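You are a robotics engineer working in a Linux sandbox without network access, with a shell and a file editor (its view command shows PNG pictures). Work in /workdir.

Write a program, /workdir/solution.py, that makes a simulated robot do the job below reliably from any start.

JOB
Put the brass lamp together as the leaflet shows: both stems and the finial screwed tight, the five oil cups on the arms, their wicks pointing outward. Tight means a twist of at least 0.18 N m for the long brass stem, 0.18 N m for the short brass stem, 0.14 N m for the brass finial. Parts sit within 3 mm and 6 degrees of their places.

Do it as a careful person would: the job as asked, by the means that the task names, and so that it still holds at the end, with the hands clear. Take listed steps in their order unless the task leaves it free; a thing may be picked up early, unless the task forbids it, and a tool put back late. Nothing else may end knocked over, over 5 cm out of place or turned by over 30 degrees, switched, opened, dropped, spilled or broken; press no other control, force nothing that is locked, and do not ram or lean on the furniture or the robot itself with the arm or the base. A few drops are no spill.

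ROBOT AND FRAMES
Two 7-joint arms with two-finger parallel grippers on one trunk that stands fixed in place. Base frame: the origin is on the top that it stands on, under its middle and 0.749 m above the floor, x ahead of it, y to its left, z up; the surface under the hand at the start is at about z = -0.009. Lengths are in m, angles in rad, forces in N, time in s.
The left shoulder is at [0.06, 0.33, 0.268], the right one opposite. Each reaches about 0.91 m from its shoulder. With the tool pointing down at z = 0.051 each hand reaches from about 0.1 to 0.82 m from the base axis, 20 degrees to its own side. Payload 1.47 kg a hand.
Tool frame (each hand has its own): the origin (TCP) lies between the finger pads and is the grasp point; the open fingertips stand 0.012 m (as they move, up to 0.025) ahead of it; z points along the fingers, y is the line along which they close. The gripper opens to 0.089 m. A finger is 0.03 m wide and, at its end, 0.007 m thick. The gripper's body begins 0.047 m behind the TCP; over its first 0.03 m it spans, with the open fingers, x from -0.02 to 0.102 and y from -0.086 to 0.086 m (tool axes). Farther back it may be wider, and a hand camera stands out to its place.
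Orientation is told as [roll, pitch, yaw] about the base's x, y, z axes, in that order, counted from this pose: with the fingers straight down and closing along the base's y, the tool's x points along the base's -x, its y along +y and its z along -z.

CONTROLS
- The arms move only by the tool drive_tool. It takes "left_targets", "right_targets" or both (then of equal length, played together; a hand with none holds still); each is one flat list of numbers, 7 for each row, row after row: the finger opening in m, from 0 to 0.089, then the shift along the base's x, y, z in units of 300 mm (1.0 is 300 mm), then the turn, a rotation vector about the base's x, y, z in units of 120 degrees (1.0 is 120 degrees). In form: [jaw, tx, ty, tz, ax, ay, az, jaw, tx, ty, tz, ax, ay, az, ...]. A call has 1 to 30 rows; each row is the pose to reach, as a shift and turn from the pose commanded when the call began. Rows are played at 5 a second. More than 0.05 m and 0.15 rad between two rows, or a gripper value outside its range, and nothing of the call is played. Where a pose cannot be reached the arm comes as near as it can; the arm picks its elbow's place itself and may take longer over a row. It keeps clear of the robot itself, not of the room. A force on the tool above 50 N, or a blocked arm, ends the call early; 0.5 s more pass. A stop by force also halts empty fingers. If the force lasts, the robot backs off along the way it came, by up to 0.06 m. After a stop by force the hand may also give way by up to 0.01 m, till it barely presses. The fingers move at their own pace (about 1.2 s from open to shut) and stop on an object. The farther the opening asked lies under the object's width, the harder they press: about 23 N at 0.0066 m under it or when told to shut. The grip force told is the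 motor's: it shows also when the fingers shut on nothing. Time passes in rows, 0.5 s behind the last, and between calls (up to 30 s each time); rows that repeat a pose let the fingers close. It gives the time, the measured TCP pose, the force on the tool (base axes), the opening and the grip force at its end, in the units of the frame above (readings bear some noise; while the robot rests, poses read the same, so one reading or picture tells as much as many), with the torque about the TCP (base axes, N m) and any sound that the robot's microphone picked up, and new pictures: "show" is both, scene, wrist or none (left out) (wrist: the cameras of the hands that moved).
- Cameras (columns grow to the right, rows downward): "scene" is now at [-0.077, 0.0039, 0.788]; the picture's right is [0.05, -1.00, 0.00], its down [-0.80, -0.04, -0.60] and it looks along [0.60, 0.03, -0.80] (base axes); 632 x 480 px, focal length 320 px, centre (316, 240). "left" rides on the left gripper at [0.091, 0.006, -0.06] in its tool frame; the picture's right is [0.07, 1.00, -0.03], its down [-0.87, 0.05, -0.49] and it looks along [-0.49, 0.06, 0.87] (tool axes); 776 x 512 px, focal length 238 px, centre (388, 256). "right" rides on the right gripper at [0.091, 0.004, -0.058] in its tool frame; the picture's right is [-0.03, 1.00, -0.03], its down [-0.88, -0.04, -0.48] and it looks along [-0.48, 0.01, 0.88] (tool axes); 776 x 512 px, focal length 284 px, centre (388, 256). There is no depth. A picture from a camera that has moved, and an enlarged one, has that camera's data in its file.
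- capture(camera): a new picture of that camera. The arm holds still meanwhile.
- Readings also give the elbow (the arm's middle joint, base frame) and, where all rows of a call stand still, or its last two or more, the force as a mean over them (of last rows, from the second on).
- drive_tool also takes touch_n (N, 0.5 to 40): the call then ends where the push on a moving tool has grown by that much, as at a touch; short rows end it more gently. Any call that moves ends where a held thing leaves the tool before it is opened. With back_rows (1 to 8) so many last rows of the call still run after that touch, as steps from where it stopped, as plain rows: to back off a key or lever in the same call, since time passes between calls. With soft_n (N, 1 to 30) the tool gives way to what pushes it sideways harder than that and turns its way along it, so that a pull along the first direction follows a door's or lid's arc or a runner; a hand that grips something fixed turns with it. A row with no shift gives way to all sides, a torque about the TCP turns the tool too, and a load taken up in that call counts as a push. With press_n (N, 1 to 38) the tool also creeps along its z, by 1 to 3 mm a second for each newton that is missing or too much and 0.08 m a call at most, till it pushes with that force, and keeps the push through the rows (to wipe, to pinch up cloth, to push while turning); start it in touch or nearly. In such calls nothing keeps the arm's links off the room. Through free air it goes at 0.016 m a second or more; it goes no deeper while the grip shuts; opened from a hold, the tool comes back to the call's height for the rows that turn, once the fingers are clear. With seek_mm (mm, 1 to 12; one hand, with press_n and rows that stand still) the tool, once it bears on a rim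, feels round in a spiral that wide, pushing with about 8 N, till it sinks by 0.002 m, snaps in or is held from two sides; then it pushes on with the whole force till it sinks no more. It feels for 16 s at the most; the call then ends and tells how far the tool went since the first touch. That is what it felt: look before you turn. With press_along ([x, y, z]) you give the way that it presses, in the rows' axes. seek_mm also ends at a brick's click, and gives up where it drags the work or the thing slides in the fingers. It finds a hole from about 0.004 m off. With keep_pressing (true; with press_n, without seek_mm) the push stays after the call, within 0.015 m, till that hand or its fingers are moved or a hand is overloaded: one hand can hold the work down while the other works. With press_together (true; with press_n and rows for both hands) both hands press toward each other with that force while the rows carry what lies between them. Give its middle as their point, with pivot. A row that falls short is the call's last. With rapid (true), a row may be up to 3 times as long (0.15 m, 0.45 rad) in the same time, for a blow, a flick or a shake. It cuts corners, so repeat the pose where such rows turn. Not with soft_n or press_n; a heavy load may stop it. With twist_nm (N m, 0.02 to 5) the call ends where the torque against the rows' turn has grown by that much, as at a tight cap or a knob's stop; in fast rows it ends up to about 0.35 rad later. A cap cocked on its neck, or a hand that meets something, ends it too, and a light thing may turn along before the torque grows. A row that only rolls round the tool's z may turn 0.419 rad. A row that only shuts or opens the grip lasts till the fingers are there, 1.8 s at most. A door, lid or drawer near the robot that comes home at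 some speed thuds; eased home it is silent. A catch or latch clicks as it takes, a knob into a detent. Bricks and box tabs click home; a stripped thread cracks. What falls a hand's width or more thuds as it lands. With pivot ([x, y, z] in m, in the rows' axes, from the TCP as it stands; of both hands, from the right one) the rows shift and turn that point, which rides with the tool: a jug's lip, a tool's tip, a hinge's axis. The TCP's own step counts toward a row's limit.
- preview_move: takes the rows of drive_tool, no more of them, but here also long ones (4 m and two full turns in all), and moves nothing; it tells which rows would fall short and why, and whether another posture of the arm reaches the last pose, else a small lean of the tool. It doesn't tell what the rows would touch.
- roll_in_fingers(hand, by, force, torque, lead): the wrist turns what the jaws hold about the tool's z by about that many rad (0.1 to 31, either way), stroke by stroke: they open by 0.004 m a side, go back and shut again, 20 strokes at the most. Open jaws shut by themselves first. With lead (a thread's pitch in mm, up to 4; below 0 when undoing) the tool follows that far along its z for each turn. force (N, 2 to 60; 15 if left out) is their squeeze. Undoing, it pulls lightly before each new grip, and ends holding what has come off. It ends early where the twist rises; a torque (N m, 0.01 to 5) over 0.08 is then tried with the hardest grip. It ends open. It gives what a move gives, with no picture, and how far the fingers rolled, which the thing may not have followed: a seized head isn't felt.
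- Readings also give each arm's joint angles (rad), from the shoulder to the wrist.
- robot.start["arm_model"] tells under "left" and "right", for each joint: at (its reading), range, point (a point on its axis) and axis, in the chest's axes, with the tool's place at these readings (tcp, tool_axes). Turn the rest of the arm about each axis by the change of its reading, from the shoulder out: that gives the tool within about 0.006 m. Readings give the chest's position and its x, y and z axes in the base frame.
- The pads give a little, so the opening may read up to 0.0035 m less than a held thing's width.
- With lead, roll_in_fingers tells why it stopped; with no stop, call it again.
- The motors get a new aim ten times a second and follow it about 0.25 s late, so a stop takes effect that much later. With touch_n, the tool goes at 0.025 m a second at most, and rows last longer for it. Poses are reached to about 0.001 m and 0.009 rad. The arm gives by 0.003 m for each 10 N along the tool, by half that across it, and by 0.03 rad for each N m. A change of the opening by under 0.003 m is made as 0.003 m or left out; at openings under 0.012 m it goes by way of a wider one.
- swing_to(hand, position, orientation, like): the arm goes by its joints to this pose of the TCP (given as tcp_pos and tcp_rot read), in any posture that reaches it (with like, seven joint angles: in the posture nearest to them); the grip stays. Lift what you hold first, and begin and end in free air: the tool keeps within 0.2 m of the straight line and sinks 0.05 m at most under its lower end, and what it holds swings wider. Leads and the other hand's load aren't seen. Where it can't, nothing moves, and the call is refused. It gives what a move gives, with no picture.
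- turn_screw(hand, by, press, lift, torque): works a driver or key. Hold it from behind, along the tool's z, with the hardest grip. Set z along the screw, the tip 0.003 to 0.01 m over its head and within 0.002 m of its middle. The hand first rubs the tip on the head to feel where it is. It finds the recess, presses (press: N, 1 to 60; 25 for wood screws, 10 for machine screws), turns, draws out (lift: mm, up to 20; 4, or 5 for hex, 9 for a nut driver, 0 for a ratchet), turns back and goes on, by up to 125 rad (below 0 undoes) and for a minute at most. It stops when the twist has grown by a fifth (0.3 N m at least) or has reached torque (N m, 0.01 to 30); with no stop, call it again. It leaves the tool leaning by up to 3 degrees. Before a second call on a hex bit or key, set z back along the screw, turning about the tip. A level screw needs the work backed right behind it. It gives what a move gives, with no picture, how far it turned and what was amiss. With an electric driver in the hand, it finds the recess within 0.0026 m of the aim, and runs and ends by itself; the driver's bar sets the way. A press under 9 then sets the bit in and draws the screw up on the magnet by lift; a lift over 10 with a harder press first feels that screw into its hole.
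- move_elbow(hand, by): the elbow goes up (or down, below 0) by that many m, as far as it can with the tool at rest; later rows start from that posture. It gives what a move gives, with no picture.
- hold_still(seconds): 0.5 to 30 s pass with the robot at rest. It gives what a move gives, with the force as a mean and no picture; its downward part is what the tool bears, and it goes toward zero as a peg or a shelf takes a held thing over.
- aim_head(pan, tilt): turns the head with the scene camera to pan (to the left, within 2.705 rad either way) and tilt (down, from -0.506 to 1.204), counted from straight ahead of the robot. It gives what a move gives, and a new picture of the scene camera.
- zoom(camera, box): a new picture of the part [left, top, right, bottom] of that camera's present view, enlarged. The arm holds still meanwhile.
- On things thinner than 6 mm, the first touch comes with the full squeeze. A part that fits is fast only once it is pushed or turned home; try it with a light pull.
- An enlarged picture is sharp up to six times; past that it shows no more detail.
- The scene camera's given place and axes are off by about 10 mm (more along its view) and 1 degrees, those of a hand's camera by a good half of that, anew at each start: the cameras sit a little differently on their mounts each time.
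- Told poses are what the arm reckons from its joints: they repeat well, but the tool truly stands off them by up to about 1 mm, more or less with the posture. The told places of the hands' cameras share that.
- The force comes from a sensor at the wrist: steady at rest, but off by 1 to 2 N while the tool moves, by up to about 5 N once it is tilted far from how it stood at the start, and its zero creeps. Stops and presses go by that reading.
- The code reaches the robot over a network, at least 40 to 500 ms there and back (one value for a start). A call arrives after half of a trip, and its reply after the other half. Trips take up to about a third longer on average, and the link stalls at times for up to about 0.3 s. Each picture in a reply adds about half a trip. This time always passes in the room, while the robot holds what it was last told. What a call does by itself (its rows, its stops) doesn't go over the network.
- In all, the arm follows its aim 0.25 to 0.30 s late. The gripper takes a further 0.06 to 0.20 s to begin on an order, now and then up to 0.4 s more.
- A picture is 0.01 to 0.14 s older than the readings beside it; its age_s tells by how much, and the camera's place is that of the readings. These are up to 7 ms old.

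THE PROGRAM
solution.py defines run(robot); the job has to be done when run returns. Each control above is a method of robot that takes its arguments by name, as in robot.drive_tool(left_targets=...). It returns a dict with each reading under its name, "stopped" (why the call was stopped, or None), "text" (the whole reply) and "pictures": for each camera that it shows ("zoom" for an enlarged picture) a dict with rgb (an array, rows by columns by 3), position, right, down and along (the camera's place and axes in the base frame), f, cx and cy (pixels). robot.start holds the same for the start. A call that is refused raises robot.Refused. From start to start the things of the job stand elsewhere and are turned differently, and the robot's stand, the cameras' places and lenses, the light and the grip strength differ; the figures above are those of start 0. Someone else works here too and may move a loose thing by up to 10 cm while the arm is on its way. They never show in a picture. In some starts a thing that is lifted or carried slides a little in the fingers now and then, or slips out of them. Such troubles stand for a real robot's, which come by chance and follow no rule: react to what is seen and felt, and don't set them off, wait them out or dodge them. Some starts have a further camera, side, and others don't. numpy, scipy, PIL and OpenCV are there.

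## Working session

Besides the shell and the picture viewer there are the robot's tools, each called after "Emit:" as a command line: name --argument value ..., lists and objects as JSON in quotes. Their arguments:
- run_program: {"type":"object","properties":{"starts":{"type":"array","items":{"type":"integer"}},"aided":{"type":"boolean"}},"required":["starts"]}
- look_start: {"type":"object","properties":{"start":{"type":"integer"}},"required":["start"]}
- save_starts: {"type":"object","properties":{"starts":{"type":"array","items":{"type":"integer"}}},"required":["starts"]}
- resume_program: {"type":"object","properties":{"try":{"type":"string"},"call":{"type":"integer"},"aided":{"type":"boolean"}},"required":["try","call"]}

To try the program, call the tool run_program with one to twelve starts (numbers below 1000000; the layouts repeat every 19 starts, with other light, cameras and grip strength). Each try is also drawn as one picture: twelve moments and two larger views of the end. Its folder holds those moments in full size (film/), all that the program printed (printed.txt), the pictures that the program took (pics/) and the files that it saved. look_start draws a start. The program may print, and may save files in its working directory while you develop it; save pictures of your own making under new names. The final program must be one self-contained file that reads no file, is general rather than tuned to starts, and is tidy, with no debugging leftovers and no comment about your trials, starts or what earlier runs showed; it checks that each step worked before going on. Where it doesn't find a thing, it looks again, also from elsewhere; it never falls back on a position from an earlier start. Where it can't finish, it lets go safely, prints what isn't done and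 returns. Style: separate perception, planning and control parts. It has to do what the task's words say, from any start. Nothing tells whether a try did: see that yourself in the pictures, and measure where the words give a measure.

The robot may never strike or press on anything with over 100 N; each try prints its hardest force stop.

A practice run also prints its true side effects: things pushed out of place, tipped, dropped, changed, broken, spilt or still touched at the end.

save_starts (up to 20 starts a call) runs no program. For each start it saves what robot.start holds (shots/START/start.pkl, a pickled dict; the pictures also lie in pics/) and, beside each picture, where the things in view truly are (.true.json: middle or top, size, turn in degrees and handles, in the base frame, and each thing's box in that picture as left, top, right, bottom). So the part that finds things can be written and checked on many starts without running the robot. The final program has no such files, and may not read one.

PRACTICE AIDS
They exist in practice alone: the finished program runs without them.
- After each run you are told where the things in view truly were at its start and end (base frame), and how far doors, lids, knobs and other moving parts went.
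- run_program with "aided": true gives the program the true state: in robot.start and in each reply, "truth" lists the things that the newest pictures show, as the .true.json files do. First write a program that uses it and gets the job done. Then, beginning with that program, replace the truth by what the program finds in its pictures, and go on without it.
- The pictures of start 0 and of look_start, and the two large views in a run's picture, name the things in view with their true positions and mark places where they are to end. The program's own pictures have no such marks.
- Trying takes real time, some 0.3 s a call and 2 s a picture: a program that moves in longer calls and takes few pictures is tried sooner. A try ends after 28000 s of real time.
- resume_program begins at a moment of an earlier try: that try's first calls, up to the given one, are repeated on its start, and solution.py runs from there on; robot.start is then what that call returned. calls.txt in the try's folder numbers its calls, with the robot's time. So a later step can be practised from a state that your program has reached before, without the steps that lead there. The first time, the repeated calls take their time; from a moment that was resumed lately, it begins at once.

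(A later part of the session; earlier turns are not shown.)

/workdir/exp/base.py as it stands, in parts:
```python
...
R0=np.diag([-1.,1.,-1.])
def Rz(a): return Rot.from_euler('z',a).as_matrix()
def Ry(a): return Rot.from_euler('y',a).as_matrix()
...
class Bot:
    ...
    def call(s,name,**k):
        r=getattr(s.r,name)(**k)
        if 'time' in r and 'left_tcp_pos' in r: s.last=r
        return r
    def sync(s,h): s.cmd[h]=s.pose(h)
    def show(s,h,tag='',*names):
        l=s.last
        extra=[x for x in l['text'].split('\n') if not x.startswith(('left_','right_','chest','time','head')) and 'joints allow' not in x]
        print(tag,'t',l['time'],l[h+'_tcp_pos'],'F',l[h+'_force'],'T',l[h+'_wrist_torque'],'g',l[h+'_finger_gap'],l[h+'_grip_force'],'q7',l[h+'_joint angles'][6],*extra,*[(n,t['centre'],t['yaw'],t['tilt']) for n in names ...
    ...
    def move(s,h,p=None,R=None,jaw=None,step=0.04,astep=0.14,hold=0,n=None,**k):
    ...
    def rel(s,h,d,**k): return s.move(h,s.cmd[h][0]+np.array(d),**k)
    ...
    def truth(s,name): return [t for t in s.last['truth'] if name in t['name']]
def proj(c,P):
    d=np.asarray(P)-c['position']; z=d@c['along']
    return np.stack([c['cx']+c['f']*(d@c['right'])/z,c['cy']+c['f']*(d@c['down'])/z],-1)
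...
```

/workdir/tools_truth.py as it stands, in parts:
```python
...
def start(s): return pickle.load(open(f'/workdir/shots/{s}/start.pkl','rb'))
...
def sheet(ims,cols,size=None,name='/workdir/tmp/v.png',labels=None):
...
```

```bash
cd /workdir; paste <(sed -n '47,80p' runs/009_start1/calls.txt) <(sed -n '47,80p' runs/010_start1/calls.txt) | awk '{printf "%s:%s/%s ",$1,$2,$6}'; head -3 runs/010_start1/calls.txt; ls runs/010_start1/film runs/010_start1/pics | tr '\n' ' '
```

```text
47:66.8/66.8 48:68.8/68.8 49:70.1/70.1 50:72.0/72.0 51:73.2/73.2 52:75.6/75.6 53:77.3/77.3 54:96.5/96.5 55:98.1/98.1 56:99.3/99.3 57:102.2/102.2 58:106.8/106.8 59:106.9/106.9 60:108.5/108.5 61:109.7/109.6 62:109.7/109.7 63:114.2/114.1 64:114.2/114.2 65:115.4/115.2 66:116.5/116.7 67:116.5/116.8 68:118.0/118.2 69:119.0/119.4 70:120.2/120.6 71:120.2/120.6 72:123.3/123.6 73:127.9/128.2 74:129.5/129.6 75:129.5/129.6 76:130.8/130.9 77:132.2/132.3 78:132.2/132.3 79:133.7/134.2 80:133.8/134.2 1 2.2 s drive_tool
2 6.5 s swing_to
3 7.9 s drive_tool
runs/010_start1/film: 00_64s.png 01_70s.png 02_96s.png 03_102s.png 04_108s.png 05_114s.png 06_128s.png 07_134s.png 08_142s.png 09_205s.png 10_327s.png 11_327s.png  runs/010_start1/pics: 101_right.json 101_right.png 102_scene.json 102_scene.png 116_right.json 116_right.png 
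```

View /workdir/runs/010_start1/pics/101_right.png

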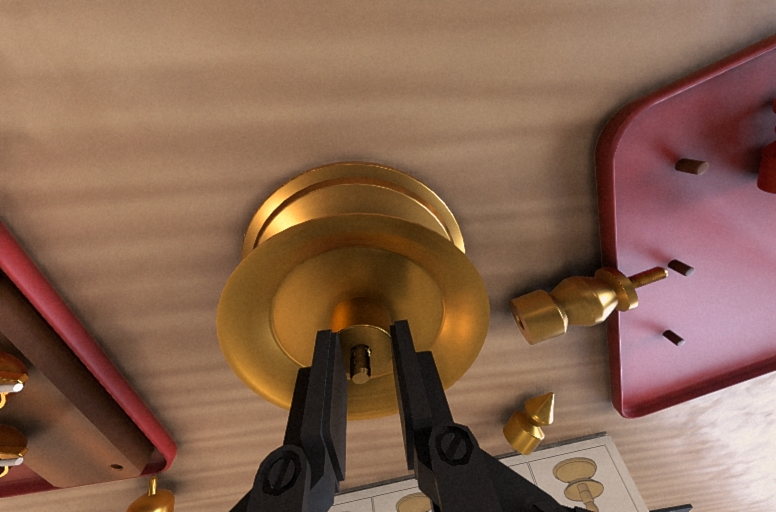

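```bash
cd /workdir; python3 -c "
import json,numpy as np
c={k:np.array(v) for k,v in json.load(open('runs/010_start1/pics/101_right.json')).items()}
def P(u,v,z):
    d=c['along']+c['right']*(u-388)/c['f']+c['down']*(v-256)/c['f']; return c['position']+d*(z-c['position'][2])/d[2]
a,b=P(521,322,.0115),P(665,273,.014); print(a,b,np.degrees(np.arctan2(*(b-a)[1::-1])))
open('tmp/az.txt','w').write(str(np.arctan2(*(b-a)[1::-1])))"
cat > exp/e5.py <<E
def run(robot):
    b=Bot(robot); h='right'; R=Rz(np.pi)@R0
    b.call('capture',camera='scene'); b.rel(h,[0,0,.04])
    az=$(cat tmp/az.txt)-0.02; a=np.array([np.cos(az),np.sin(az),0]); c=np.array(b.truth('long')[0]['centre']); base=c-a*.0447; base[2]=.0115
    th=np.radians(20)
    Rg=Rz(az+np.pi)@Ry(-th)@R0
    G=base+a*.027; p=G-Rg[:,2]*.0155
    b.move(h,p+[0,0,.1],Rg,jaw=.055); b.move(h,p,step=.02); b.show(h,'down','long')
    b.move(h,jaw=.02); b.show(h,'grip','long'); b.rel(h,[0,0,.1]); b.show(h,'lift','long')
    if b.last[h+'_grip_force']<5: return
    bt=Rg.T@(base-p)
    Rp=Rz(np.pi+0.9)@Ry(np.radians(88)-th)@R0
    b.move(h,np.array([.6103,.053,.085])-Rp@bt,Rp,hold=2); b.show(h,'turned','long','foot'); print(b.last[h+'_joint angles'])
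    c=np.array(b.truth('long')[0]['centre']); b.rel(h,[.6103-c[0],.053-c[1],.120-c[2]],hold=2); b.show(h,'over','long')
    b.rel(h,[0,0,-.012],touch_n=4,n=12); b.show(h,'touch','long')
    b.move(h,jaw=.055); b.show(h,'open','long'); b.rel(h,-Rp[:,2]*.06); b.rel(h,[0,0,.1]); b.show(h,'away','long')
    if b.truth('long')[0]['tilt']>20: return
    R=Rz(np.pi+3.0)@R0
    b.move(h,[.6103,.053,.22],Rz(np.pi+1)@R0); b.move(h,R=R,astep=.4); b.move(h,[.6103,.053,.116],step=.02); b.show(h,'down','long')
    b.move(h,jaw=.02); b.show(h,'grip','long')
    for i in range(4):
        b.move(h,R=Rz(-1.2)@b.cmd[h][1],press_n=3,astep=.3); b.show(h,'turn','long','foot')
E
cat exp/base.py exp/e5.py > solution.py
```

```text
[ 0.57345116 -0.04803044  0.0115    ] [ 0.60338817 -0.13262813  0.014     ] -70.51240597165027
```

Emit:
resume_program --try "009_start1" --call 80 --aided true

```text
start 1: the program ran to its end; ended at 169 s after 20 calls; force stops 0; side effects: brass stem long is still touched; picture: runs/011_start1/film.png
truly, at the start (base frame, m): brass lamp foot middle [0.612, 0.05, 0.034], turned -73.0 degrees; brass drip dish middle [0.562, -0.278, 0.01], turned 146.0 degrees; brass collar middle [0.661, -0.253, 0.007], turned 5.0 degrees; brass arm wheel middle [0.57, 0.386, 0.009], turned 18.0 degrees; brass oil cup middle [0.704, 0.24, 0.019], turned -89.0 degrees; brass oil cup middle [0.648, 0.276, 0.019], turned -89.0 degrees; brass oil cup middle [0.593, 0.239, 0.019], turned -89.0 degrees; brass oil cup middle [0.537, 0.275, 0.019], turned -89.0 degrees; brass oil cup middle [0.412, 0.253, 0.005], turned 178.0 degrees; long brass stem middle [0.578, -0.088, 0.013], turned 105.0 degrees; short brass stem middle [0.683, -0.172, 0.014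], turned 23.0 degrees; brass finial middle [0.452, -0.081, 0.008], turned -28.0 degrees; brass lamp leaflet middle [0.265, 0.018, 0.129], turned 97.0 degrees; red stem tray middle [0.595, -0.234, 0.004], turned 111.0 degrees; red cup tray middle [0.592, 0.337, 0.006], turned 91.0 degrees; teal t-shirt middle [0.325, 0.593, 0.028], its own corners (two of the hem, then the upper outer ends) [[0.319, 0.672, -0.002], [0.329, 0.6, -0.003], [0.228, 0.542, -0.003], [0.401, 0.649, -0.003]], the middle of its top edge [0.305, 0.509, 0.001], 20% lying open
truly, at the end (base frame, m): brass lamp foot middle [0.61, 0.053, 0.034], turned -74.0 degrees; brass drip dish middle [0.61, 0.052, 0.049], turned 145.0 degrees; brass collar middle [0.661, -0.254, 0.007], turned 5.0 degrees; brass arm wheel middle [0.57, 0.386, 0.009], turned 18.0 degrees; brass oil cup middle [0.704, 0.24, 0.019], turned -89.0 degrees; brass oil cup middle [0.648, 0.276, 0.019], turned -89.0 degrees; brass oil cup middle [0.593, 0.239, 0.019], turned -89.0 degrees; brass oil cup middle [0.537, 0.275, 0.019], turned -89.0 degrees; brass oil cup middle [0.412, 0.253, 0.005], turned 178.0 degrees; long brass stem middle [0.61, 0.053, 0.107], turned -30.0 degrees; short brass stem middle [0.683, -0.173, 0.014], turned 97.0 degrees; brass finial middle [0.452, -0.081, 0.008], turned -28.0 degrees; red cup tray middle [0.592, 0.337, 0.006], turned 91.0 degrees; red stem tray middle [0.596, -0.235, 0.004], turned 111.0 degrees; brass lamp leaflet middle [0.265, 0.018, 0.129], turned 97.0 degrees; teal t-shirt middle [0.325, 0.593, 0.028], its own corners (two of the hem, then the upper outer ends) [[0.319, 0.672, -0.002], [0.329, 0.6, -0.003], [0.228, 0.542, -0.003], [0.401, 0.649, -0.003]], the middle of its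 top edge [0.305, 0.509, 0.001], 20% lying open
down t 139.7 [0.5789, -0.0784, 0.0269] F [0.6, 0.4, 0.4] T [-0.07, 0.09, 0.04] g 0.0548 0.0 q7 1.122 ('long', [0.583, -0.09, 0.012], -166.0, 88)
grip t 141.1 [0.579, -0.0786, 0.0266] F [-0.4, -0.2, -0.1] T [0.02, 0.06, 0.05] g 0.0308 27.7 q7 1.122 ('long', [0.583, -0.09, 0.012], -168.0, 88)
lift t 143.2 [0.5791, -0.0771, 0.1255] F [0.1, -0.1, -3.3] T [0.02, 0.02, 0.01] g 0.0308 28.1 q7 1.248 ('long', [0.583, -0.089, 0.111], -169.0, 88)
turned t 147.8 [0.6021, 0.0429, 0.1176] F [0.0, -0.5, -3.2] T [0.0, 0.06, 0.04] g 0.0308 28.0 q7 -0.351 ('long', [0.612, 0.055, 0.129], -113.0, 2) ('foot', [0.61, 0.053, 0.034], -74.0, 0)
[-0.115, 0.881, 0.635, 2.11, -0.433, -0.726, -0.351]
over t 149.0 [0.6, 0.0406, 0.1089] F [0.0, -0.3, -3.0] T [-0.04, 0.08, 0.04] g 0.0308 27.6 q7 -0.36 ('long', [0.61, 0.053, 0.12], -113.0, 2)
touch t 151.9 [0.601, 0.0414, 0.0987] F [0.2, -0.3, -3.0] T [-0.04, 0.1, 0.05] g 0.0308 27.7 q7 -0.368 stopped in row 12 (right hand): the force on the tool changed by as much as was asked; the commanded pose now lies on the row's line, as far along as the tool got ('long', [0.611, 0.053, 0.11], -113.0, 2)
open t 153.1 [0.6002, 0.0414, 0.0997] F [-0.3, -0.2, 0.1] T [0.01, 0.02, -0.01] g 0.0552 0.0 q7 -0.37 ('long', [0.61, 0.053, 0.108], -115.0, 0)
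away t 156.1 [0.5646, -0.0027, 0.2217] F [0.3, -0.6, 0.2] T [0.02, 0.07, 0.08] g 0.0552 0.0 q7 -0.075 ('long', [0.61, 0.053, 0.108], -115.0, 0)
down t 162.2 [0.609, 0.0522, 0.1173] F [0.3, 0.2, 0.1] T [-0.03, 0.04, -0.01] g 0.0552 0.1 q7 -2.007 ('long', [0.61, 0.053, 0.108], -115.0, 0)
grip t 163.6 [0.6087, 0.0528, 0.1172] F [1.0, 2.4, -0.3] T [0.01, 0.04, 0.0] g 0.0308 28.1 q7 -2.007 ('long', [0.61, 0.053, 0.108], -115.0, 0)
turn t 165.0 [0.6095, 0.0534, 0.117] F [1.8, 3.3, 2.2] T [0.0, 0.08, 0.02] g 0.0308 27.6 q7 -0.859 ('long', [0.61, 0.053, 0.107], 177.0, 0) ('foot', [0.61, 0.053, 0.034], -74.0, 0)
turn t 166.6 [0.6104, 0.0531, 0.1168] F [3.0, 4.1, 2.1] T [0.06, 0.07, 0.02] g 0.0308 27.8 q7 0.276 ('long', [0.61, 0.053, 0.107], 108.0, 0) ('foot', [0.61, 0.053, 0.034], -74.0, 0)
turn t 168.1 [0.6107, 0.0521, 0.1165] F [1.1, 1.9, 3.2] T [-0.11, 0.13, 0.03] g 0.0308 27.1 q7 1.388 ('long', [0.61, 0.053, 0.107], 39.0, 0) ('foot', [0.61, 0.053, 0.034], -74.0, 0)
turn t 169.5 [0.6097, 0.0518, 0.116] F [0.5, 0.0, 2.4] T [-0.05, -0.03, 0.02] g 0.0308 27.7 q7 2.494 ('long', [0.61, 0.053, 0.107], -30.0, 0) ('foot', [0.61, 0.053, 0.034], -74.0, 0)
```

```bash
cd /workdir; d=$(ls -d runs/* | tail -1); head -c -1900 $d/printed.txt; tail -1 $d/calls.txt
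```

```text
down t 139.7 [0.5789, -0.0784, 0.0269] F [0.6, 0.4, 0.4] T [-0.07, 0.09, 0.04] g 0.0548 0.0 q7 1.122 ('long', [0.583, -0.09, 0.012], -166.0, 88)
grip t 141.1 [0.579, -0.0786, 0.0266] F [-0.4, -0.2, -0.1] T [0.02, 0.06, 0.05] g 0.0308 27.7 q7 1.122 ('long', [0.583, -0.09, 0.012], -168.0, 88)
lift t 143.2 [0.5791, -0.0771, 0.1255] F [0.1, -0.1, -3.3] T [0.02, 0.02, 0.01] g 0.0308 28.1 q7 1.248 ('long', [0.583, -0.089, 0.111], -169.0, 88)
turned t 147.8 [0.6021, 0.0429, 0.1176] F [0.0, -0.5, -3.2] T [0.0, 0.06, 0.04] g 0.0308 28.100 169.5 s drive_tool
```

```bash
cd /workdir; cat > exp/e6.py <<'E'
run5=run
def run(robot):
    import io,contextlib
    B=[]
    old=Bot.__init__
    def init(s,r): old(s,r); B.append(s)
    Bot.__init__=init
    with contextlib.redirect_stdout(io.StringIO()): run5(robot)
    b=B[0]; h='right'; b.show(h,'begin','long')
    if b.last[h+'_grip_force']<5: return
    def twist(a,dz=0,jaw=None,astep=.41,**k):
        if jaw is not None: b.jaw[h]=jaw
        p,R=b.cmd[h]; n=int(np.ceil(abs(a)/astep)); rows=[]
        for i in range(1,n+1): rows+=[b.jaw[h],0,0,dz*i/n/.3,*(R[:,2]*a*i/n/np.radians(120))]
        r=b.call('drive_tool',right_targets=[float(x) for x in rows],**k); b.sync(h); return r
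    for i in range(6):
        b.move(h,jaw=.04); twist(-2.8-b.last[h+'_joint angles'][6]); b.move(h,jaw=.02)
        r=twist(5.6,-.0011,twist_nm=.12); b.show(h,'turn','long','foot')
        if r['stopped']: break
    b.move(h,jaw=.04); twist(-1-b.last[h+'_joint angles'][6]); b.move(h,jaw=.02)
    for i in range(3):
        twist(.1,astep=.05); b.call('hold_still',seconds=.5); b.show(h,'t0','long','foot')
    for i in range(4):
        b.move(h,press_n=15,hold=4); twist(.06,astep=.03,press_n=15,keep_pressing=True); b.call('hold_still',seconds=.5); b.show(h,'t15','long','foot')
    for i in range(8):
        b.move(h,press_n=30,hold=4); twist(.06,astep=.03,press_n=30,keep_pressing=True); b.show(h,'t30','long','foot')
E
cat exp/base.py exp/e5.py exp/e6.py > solution.py
```

```text
(no output)
```

Emit:
resume_program --try "009_start1" --call 80 --aided true

```text
start 1: the program ran to its end; ended at 247 s after 69 calls; force stops 0; side effects: brass stem long is still touched; picture: runs/012_start1/film.png
truly, at the start (base frame, m): brass lamp foot middle [0.612, 0.05, 0.034], turned -73.0 degrees; brass drip dish middle [0.562, -0.278, 0.01], turned 146.0 degrees; brass collar middle [0.661, -0.253, 0.007], turned 5.0 degrees; brass arm wheel middle [0.57, 0.386, 0.009], turned 18.0 degrees; brass oil cup middle [0.704, 0.24, 0.019], turned -89.0 degrees; brass oil cup middle [0.648, 0.276, 0.019], turned -89.0 degrees; brass oil cup middle [0.593, 0.239, 0.019], turned -89.0 degrees; brass oil cup middle [0.537, 0.275, 0.019], turned -89.0 degrees; brass oil cup middle [0.412, 0.253, 0.005], turned 178.0 degrees; long brass stem middle [0.578, -0.088, 0.013], turned 105.0 degrees; short brass stem middle [0.683, -0.172, 0.014], turned 23.0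 degrees; brass finial middle [0.452, -0.081, 0.008], turned -28.0 degrees; brass lamp leaflet middle [0.265, 0.018, 0.129], turned 97.0 degrees; red stem tray middle [0.595, -0.234, 0.004], turned 111.0 degrees; red cup tray middle [0.592, 0.337, 0.006], turned 91.0 degrees; teal t-shirt middle [0.325, 0.593, 0.028], its own corners (two of the hem, then the upper outer ends) [[0.319, 0.672, -0.002], [0.329, 0.6, -0.003], [0.228, 0.542, -0.003], [0.401, 0.649, -0.003]], the middle of its top edge [0.305, 0.509, 0.001], 20% lying open
truly, at the end (base frame, m): brass lamp foot middle [0.613, 0.055, 0.034], turned -77.0 degrees; brass drip dish middle [0.613, 0.055, 0.049], turned 142.0 degrees; brass collar middle [0.661, -0.254, 0.007], turned 5.0 degrees; brass arm wheel middle [0.57, 0.386, 0.009], turned 18.0 degrees; brass oil cup middle [0.704, 0.24, 0.019], turned -89.0 degrees; brass oil cup middle [0.648, 0.276, 0.019], turned -89.0 degrees; brass oil cup middle [0.593, 0.239, 0.019], turned -89.0 degrees; brass oil cup middle [0.537, 0.275, 0.019], turned -89.0 degrees; brass oil cup middle [0.412, 0.253, 0.005], turned 178.0 degrees; long brass stem middle [0.613, 0.055, 0.103], turned 106.0 degrees; short brass stem middle [0.683, -0.173, 0.014], turned 97.0 degrees; brass finial middle [0.452, -0.081, 0.008], turned -28.0 degrees; red cup tray middle [0.592, 0.337, 0.006], turned 91.0 degrees; red stem tray middle [0.596, -0.235, 0.004], turned 111.0 degrees; brass lamp leaflet middle [0.265, 0.018, 0.129], turned 97.0 degrees; teal t-shirt middle [0.325, 0.593, 0.028], its own corners (two of the hem, then the upper outer ends) [[0.319, 0.672, -0.002], [0.329, 0.6, -0.003], [0.228, 0.542, -0.003], [0.401, 0.649, -0.003]], the middle of its top edge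 [0.305, 0.509, 0.001], 20% lying open
ong', [0.61, 0.052, 0.103], 115.0, 0) ('foot', [0.61, 0.052, 0.034], -74.0, 0)
t0 t 211.3 [0.6101, 0.0526, 0.1099] F [-1.0, -1.4, 0.3] T [0.01, 0.1, 0.24] g 0.0304 27.9 q7 -0.525 ('long', [0.61, 0.052, 0.103], 114.0, 0) ('foot', [0.61, 0.052, 0.034], -75.0, 0)
t15 t 215.0 [0.6105, 0.0534, 0.1089] F [-7.0, -5.5, 14.7] T [-0.06, 0.11, 0.23] g 0.0308 28.9 q7 -0.463 ('long', [0.61, 0.053, 0.103], 114.0, 0) ('foot', [0.61, 0.053, 0.034], -75.0, 0)
t15 t 218.7 [0.6106, 0.0542, 0.1078] F [-5.6, -3.4, 14.4] T [-0.06, 0.11, 0.19] g 0.0308 28.2 q7 -0.412 ('long', [0.61, 0.053, 0.103], 114.0, 0) ('foot', [0.61, 0.053, 0.034], -75.0, 0)
t15 t 222.4 [0.6109, 0.0545, 0.1064] F [-5.9, -3.3, 14.2] T [-0.07, 0.08, 0.17] g 0.0308 28.0 q7 -0.349 ('long', [0.61, 0.053, 0.103], 114.0, 0) ('foot', [0.61, 0.053, 0.034], -75.0, 0)
t15 t 226.0 [0.6109, 0.0547, 0.1054] F [-4.7, -2.1, 14.9] T [-0.04, 0.06, 0.1] g 0.0308 27.7 q7 -0.297 ('long', [0.61, 0.053, 0.103], 114.0, 0) ('foot', [0.61, 0.053, 0.034], -75.0, 0)
t30 t 228.7 [0.6139, 0.0575, 0.1017] F [-7.9, -2.7, 26.3] T [0.61, -1.3, 0.04] g 0.0308 28.0 q7 -0.244 ('long', [0.612, 0.054, 0.103], 112.0, 0) ('foot', [0.612, 0.054, 0.034], -75.0, 0)
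t30 t 231.3 [0.6144, 0.058, 0.1018] F [-5.3, -3.0, 27.6] T [0.76, -0.68, 0.29] g 0.0308 28.3 q7 -0.192 ('long', [0.612, 0.055, 0.103], 110.0, 0) ('foot', [0.612, 0.055, 0.034], -76.0, 0)
t30 t 233.9 [0.615, 0.0584, 0.1017] F [-2.8, -2.7, 32.2] T [-0.39, 0.53, 0.52] g 0.0304 27.3 q7 -0.136 ('long', [0.613, 0.055, 0.103], 110.0, 0) ('foot', [0.613, 0.055, 0.034], -76.0, 0)
t30 t 236.5 [0.6152, 0.0584, 0.1017] F [-1.0, 0.7, 29.9] T [-0.17, 0.14, 0.73] g 0.0304 27.4 q7 -0.086 ('long', [0.613, 0.055, 0.103], 109.0, 0) ('foot', [0.613, 0.055, 0.034], -76.0, 0)
t30 t 239.1 [0.6154, 0.0581, 0.1017] F [-2.8, -2.4, 31.9] T [-0.36, 0.59, 0.72] g 0.0304 27.7 q7 -0.031 ('long', [0.613, 0.055, 0.103], 107.0, 0) ('foot', [0.613, 0.055, 0.034], -76.0, 0)
t30 t 241.7 [0.6157, 0.0582, 0.1018] F [-4.7, -2.5, 30.4] T [0.38, -0.8, 0.59] g 0.0308 28.0 q7 0.023 ('long', [0.613, 0.055, 0.103], 106.0, 0) ('foot', [0.613, 0.055, 0.034], -77.0, 0)
t30 t 244.4 [0.6158, 0.0581, 0.1018] F [-0.3, 0.3, 29.5] T [-0.25, -0.05, 0.72] g 0.0308 28.1 q7 0.075 ('long', [0.613, 0.055, 0.103], 106.0, 0) ('foot', [0.613, 0.055, 0.034], -77.0, 0)
t30 t 247.0 [0.6162, 0.058, 0.1017] F [-1.9, -1.6, 31.2] T [-0.19, -0.08, 0.72] g 0.0308 27.6 q7 0.134 ('long', [0.613, 0.055, 0.103], 106.0, 0) ('foot', [0.613, 0.055, 0.034], -77.0, 0)
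```

```bash
cd /workdir; d=$(ls -d runs/* | tail -1); head -c -2300 $d/printed.txt; tail -1 $d/calls.txt
```

```text
begin t 171.0 [0.6104, 0.0531, 0.1144] F [-0.7, 0.4, 2.7] T [-0.09, 0.08, 0.03] g 0.0308 27.4 q7 2.477 ('long', [0.61, 0.053, 0.107], -26.0, 0)
turn t 180.0 [0.6099, 0.0524, 0.1116] F [0.3, 0.4, -0.3] T [0.11, 0.25, -0.02] g 0.0312 28.5 q7 2.768 ('long', [0.61, 0.053, 0.106], 12.0, 0) ('foot', [0.61, 0.053, 0.034], -74.0, 0)
turn t 189.3 [0.6101, 0.0526, 0.1106] F [-0.4, -0.2, -0.2] T [0.0, -0.02, -0.04] g 0.0308 27.4 q7 2.805 ('long', [0.61, 0.053, 0.104], 51.0, 0) ('foot', [0.61, 0.053, 0.034], -74.0, 0)
turn t 200.0 [0.6101, 0.0526, 0.1093] F [-0.8, -0.6, -0.1] T [-0.02, 0.2, 0.0] g 0.0308 27.5 q7 2.363 stopped in row 14 (right hand): the torque grew by the amount asked; the commanded pose is now the measured one ('long', [0.61, 0.052, 0.103], 115.0, 0) ('foot', [0.61, 0.052, 0.034], -74.0, 0)
t0 t 207.2 [0.6102, 0.0518, 0.1099] F [-2.1, -2.1, 0.8] T [-0.05, 0.02, 0.26] g 0.0312 28.3 q7 -0.712 ('long', [0.61, 0.052, 0.103], 115.0, 0) ('foot', [0.61, 0.052, 0.034], -74.0, 0)
t0 t 209.3 [0.6102, 0.0528, 0.1099] F [1.4, 1.1, -0.2] T [-0.04, 0.14, -0.1] g 0.0308 28.2 q7 -0.613 ('long', [0.61, 0.052, 0.103], 115.0, 0) ('foot', [0.61, 0.052, 0.034], -74.0, 0)
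t0 t 211.3 [0.6101, 0.0526, 0.1099] F [-1.0, -1.4, 0.3] T [0.01, 0.1, 0.24] g 0.0304 27.9 q7 -0.525 ('long', [0.61, 0.052149 247.0 s drive_tool
```

```bash
cd /workdir; grep -n " 200.0 s" runs/012_start1/calls.txt; cat >> exp/base.py <<'E'
def twist(b,h,a,dz=0,jaw=None,astep=.41,**k):
    if jaw is not None: b.jaw[h]=jaw
    p,R=b.cmd[h]; n=int(np.ceil(abs(a)/astep)); rows=[]
    for i in range(1,n+1): rows+=[b.jaw[h],0,0,dz*i/n/.3,*(R[:,2]*a*i/n/np.radians(120))]
    r=b.call('drive_tool',**{h+'_targets':[float(x) for x in rows]},**k)
    if r['stopped'] or k.get('press_n'): b.sync(h)
    else: b.cmd[h]=(p+[0,0,dz],Rot.from_rotvec(R[:,2]*a).as_matrix()@R)
    return r
E
cat > exp/e7.py <<'E'
def run(robot):
    b=Bot(robot); h='right'; b.jaw[h]=.02; b.call('capture',camera='scene'); b.show(h,'begin','long')
    if b.last[h+'_grip_force']<5: return
    def sweep(tag):
        o=[]
        for i in range(10):
            twist(b,h,.06,astep=.06); o.append((b.last[h+'_wrist_torque'][2],round(b.last[h+'_finger_gap']*1e3,1)))
        print(tag,*o,b.last[h+'_grip_force'],b.truth('long')[0]['yaw'],b.truth('foot')[0]['yaw'])
    b.move(h,jaw=.04); twist(b,h,-2-b.last[h+'_joint angles'][6]); b.show(h,'open'); b.move(h,jaw=.0); b.show(h,'shut','long')
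    sweep('ball')
    b.move(h,jaw=.04); b.rel(h,[0,0,-.02],touch_n=3); b.show(h,'deep'); b.rel(h,[0,0,.002]); b.move(h,jaw=.0); b.show(h,'shut','long')
    sweep('deep')
    r=b.call('roll_in_fingers',hand=h,by=2,lead=1.25,torque=0.4,force=60); b.show(h,'roll','long','foot')
E
cat exp/base.py exp/e7.py > solution.py
```

```text
112:112 200.0 s drive_tool
```

Emit:
resume_program --try "012_start1" --call 112 --aided true

```text
start 1: the program ran to its end; ended at 231 s after 29 calls; force stops 0; side effects: none; picture: runs/013_start1/film.png
truly, at the start (base frame, m): brass lamp foot middle [0.612, 0.05, 0.034], turned -73.0 degrees; brass drip dish middle [0.562, -0.278, 0.01], turned 146.0 degrees; brass collar middle [0.661, -0.253, 0.007], turned 5.0 degrees; brass arm wheel middle [0.57, 0.386, 0.009], turned 18.0 degrees; brass oil cup middle [0.704, 0.24, 0.019], turned -89.0 degrees; brass oil cup middle [0.648, 0.276, 0.019], turned -89.0 degrees; brass oil cup middle [0.593, 0.239, 0.019], turned -89.0 degrees; brass oil cup middle [0.537, 0.275, 0.019], turned -89.0 degrees; brass oil cup middle [0.412, 0.253, 0.005], turned 178.0 degrees; long brass stem middle [0.578, -0.088, 0.013], turned 105.0 degrees; short brass stem middle [0.683, -0.172, 0.014], turned 23.0 degrees; brass finial middle [0.452, -0.081, 0.008], turned -28.0 degrees; brass lamp leaflet middle [0.265, 0.018, 0.129], turned 97.0 degrees; red stem tray middle [0.595, -0.234, 0.004], turned 111.0 degrees; red cup tray middle [0.592, 0.337, 0.006], turned 91.0 degrees; teal t-shirt middle [0.325, 0.593, 0.028], its own corners (two of the hem, then the upper outer ends) [[0.319, 0.672, -0.002], [0.329, 0.6, -0.003], [0.228, 0.542, -0.003], [0.401, 0.649, -0.003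]], the middle of its top edge [0.305, 0.509, 0.001], 20% lying open
truly, at the end (base frame, m): brass lamp foot middle [0.61, 0.053, 0.034], turned -134.0 degrees; brass drip dish middle [0.61, 0.053, 0.049], turned 85.0 degrees; brass collar middle [0.661, -0.254, 0.007], turned 5.0 degrees; brass arm wheel middle [0.57, 0.386, 0.009], turned 18.0 degrees; brass oil cup middle [0.704, 0.24, 0.019], turned -89.0 degrees; brass oil cup middle [0.648, 0.276, 0.019], turned -89.0 degrees; brass oil cup middle [0.593, 0.239, 0.019], turned -89.0 degrees; brass oil cup middle [0.537, 0.275, 0.019], turned -89.0 degrees; brass oil cup middle [0.412, 0.253, 0.005], turned 178.0 degrees; long brass stem middle [0.61, 0.053, 0.103], turned 52.0 degrees; short brass stem middle [0.683, -0.173, 0.014], turned 97.0 degrees; brass finial middle [0.452, -0.081, 0.008], turned -28.0 degrees; red cup tray middle [0.592, 0.337, 0.006], turned 91.0 degrees; red stem tray middle [0.596, -0.235, 0.004], turned 111.0 degrees; brass lamp leaflet middle [0.265, 0.018, 0.129], turned 97.0 degrees; teal t-shirt middle [0.325, 0.593, 0.028], its own corners (two of the hem, then the upper outer ends) [[0.319, 0.672, -0.002], [0.329, 0.6, -0.003], [0.228, 0.542, -0.003], [0.401, 0.649, -0.003]], the middle of its top edge [0.305, 0.509, 0.001], 20% lying open
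begin t 196.2 [0.6111, 0.0516, 0.1093] F [-0.3, -1.2, -0.3] T [0.0, 0.07, -0.27] g 0.0308 27.6 q7 2.393 stopped in row 14 (right hand): the torque grew by the amount asked; the commanded pose is now the measured one ('long', [0.611, 0.053, 0.103], 112.0, 0)
open t 200.4 [0.6105, 0.053, 0.1102] F [0.8, 0.1, 0.4] T [-0.01, 0.12, 0.0] g 0.04 0.0 q7 -1.756
shut t 201.8 [0.6107, 0.0532, 0.11] F [2.1, 2.6, 0.2] T [-0.2, 0.11, -0.03] g 0.0312 27.8 q7 -1.758 ('long', [0.611, 0.053, 0.103], 112.0, 0)
ball (0.17, 30.8) (0.27, 30.4) (0.2, 30.4) (0.37, 30.8) (0.29, 30.8) (0.15, 30.8) (0.3, 30.8) (0.28, 31.2) (0.26, 31.2) (0.18, 30.8) 27.5 103.0 -83.0
deep t 212.5 [0.611, 0.0523, 0.1018] F [-0.2, -0.1, 0.4] T [-0.02, 0.03, 0.0] g 0.04 0.1 q7 -1.176 stopped in row 1 (right hand): the force on the tool changed by as much as was asked; the commanded pose now lies on the row's line, as far along as the tool got
shut t 214.7 [0.6107, 0.0521, 0.1038] F [1.2, -2.1, 1.3] T [-0.17, 0.21, -0.02] g 0.0308 27.5 q7 -1.168 ('long', [0.61, 0.053, 0.103], 103.0, 0)
deep (0.23, 30.4) (0.32, 30.4) (0.33, 30.4) (0.25, 30.8) (0.29, 30.8) (0.36, 30.8) (0.28, 30.8) (0.24, 30.8) (0.16, 30.8) (0.26, 30.4) 27.6 95.0 -91.0
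roll t 231.2 [0.6101, 0.0531, 0.1036] F [0.3, 0.3, -0.1] T [-0.04, 0.06, 0.0] g 0.0456 0.1 q7 1.182 fingers rolled: 2.007 strokes: 2 ('long', [0.61, 0.053, 0.103], 52.0, 0) ('foot', [0.61, 0.053, 0.034], -134.0, 0)
```

```bash
cd /workdir
rm -f tmp/v.png; cat > tmp/col.py <<'E'
import sys; sys.path.insert(0,'/workdir/exp'); sys.path.insert(0,'/workdir')
from base import *; from tools_truth import *
rows=[]
for s in range(60):
    d=start(s); T=truth(s); f=[t for t in T if 'foot' in t['name']][0]; c=d['pictures']['right']
    x,y=np.meshgrid(np.arange(.76,.34,-.0016),np.arange(.3,-.45,-.0016),indexing='ij')
    uv=proj(c,np.stack([x,y,0*x+f['foot_top_z'][0]+.012],-1)).astype(np.float32)
    im=cv2.remap(c['rgb'],uv[...,0],uv[...,1],cv2.INTER_CUBIC)
    L=np.log(cv2.GaussianBlur(im.astype(np.float32),(0,0),.8)+10)
    rg=L[...,0]-L[...,1]; gb=L[...,1]-L[...,2]; r=np.hypot(x-f['centre'][0],y-f['centre'][1])
    a=r<.045; b=(r>.08)&(r<.1)
    rows.append((np.median(gb[a])-np.median(gb[b]),s,im,gb-np.median(gb[b]),np.median(gb[b]),np.median(rg[b]),np.median(rg[a])))
rows.sort(key=lambda r:r[0])
print(' '.join('%d:%.2f/%.2f/%.2f/%.2f'%(r[1],r[0],*r[4:]) for r in rows[:14]+rows[-6:]))
R=rows[:5]+[max(rows,key=lambda r:r[5])]
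sheet([r[2] for r in R[:3]]+[np.clip(r[3]*400+80,0,255) for r in R[:3]]+[r[2] for r in R[3:]]+[np.clip(r[3]*400+80,0,255) for r in R[3:]],3,labels=[r[1] for r in R[:3]*2+R[3:]*2])
E
python3 tmp/col.py
```

```text
10:0.27/0.48/0.16/0.30 12:0.29/0.41/0.22/0.37 59:0.31/0.32/0.18/0.31 16:0.32/0.34/0.17/0.35 13:0.33/0.47/0.26/0.30 37:0.34/0.30/0.20/0.32 47:0.36/0.25/0.24/0.25 45:0.37/0.43/0.14/0.28 58:0.37/0.34/0.22/0.30 44:0.37/0.28/0.16/0.29 9:0.37/0.39/0.02/0.13 14:0.38/0.33/0.11/0.25 15:0.40/0.35/0.13/0.32 27:0.40/0.20/0.26/0.27 38:0.68/0.25/0.13/0.28 20:0.70/0.28/0.20/0.34 40:0.70/0.10/0.30/0.32 30:0.70/0.26/0.30/0.36 21:0.70/0.19/0.31/0.29 25:0.98/0.23/0.29/0.29
```

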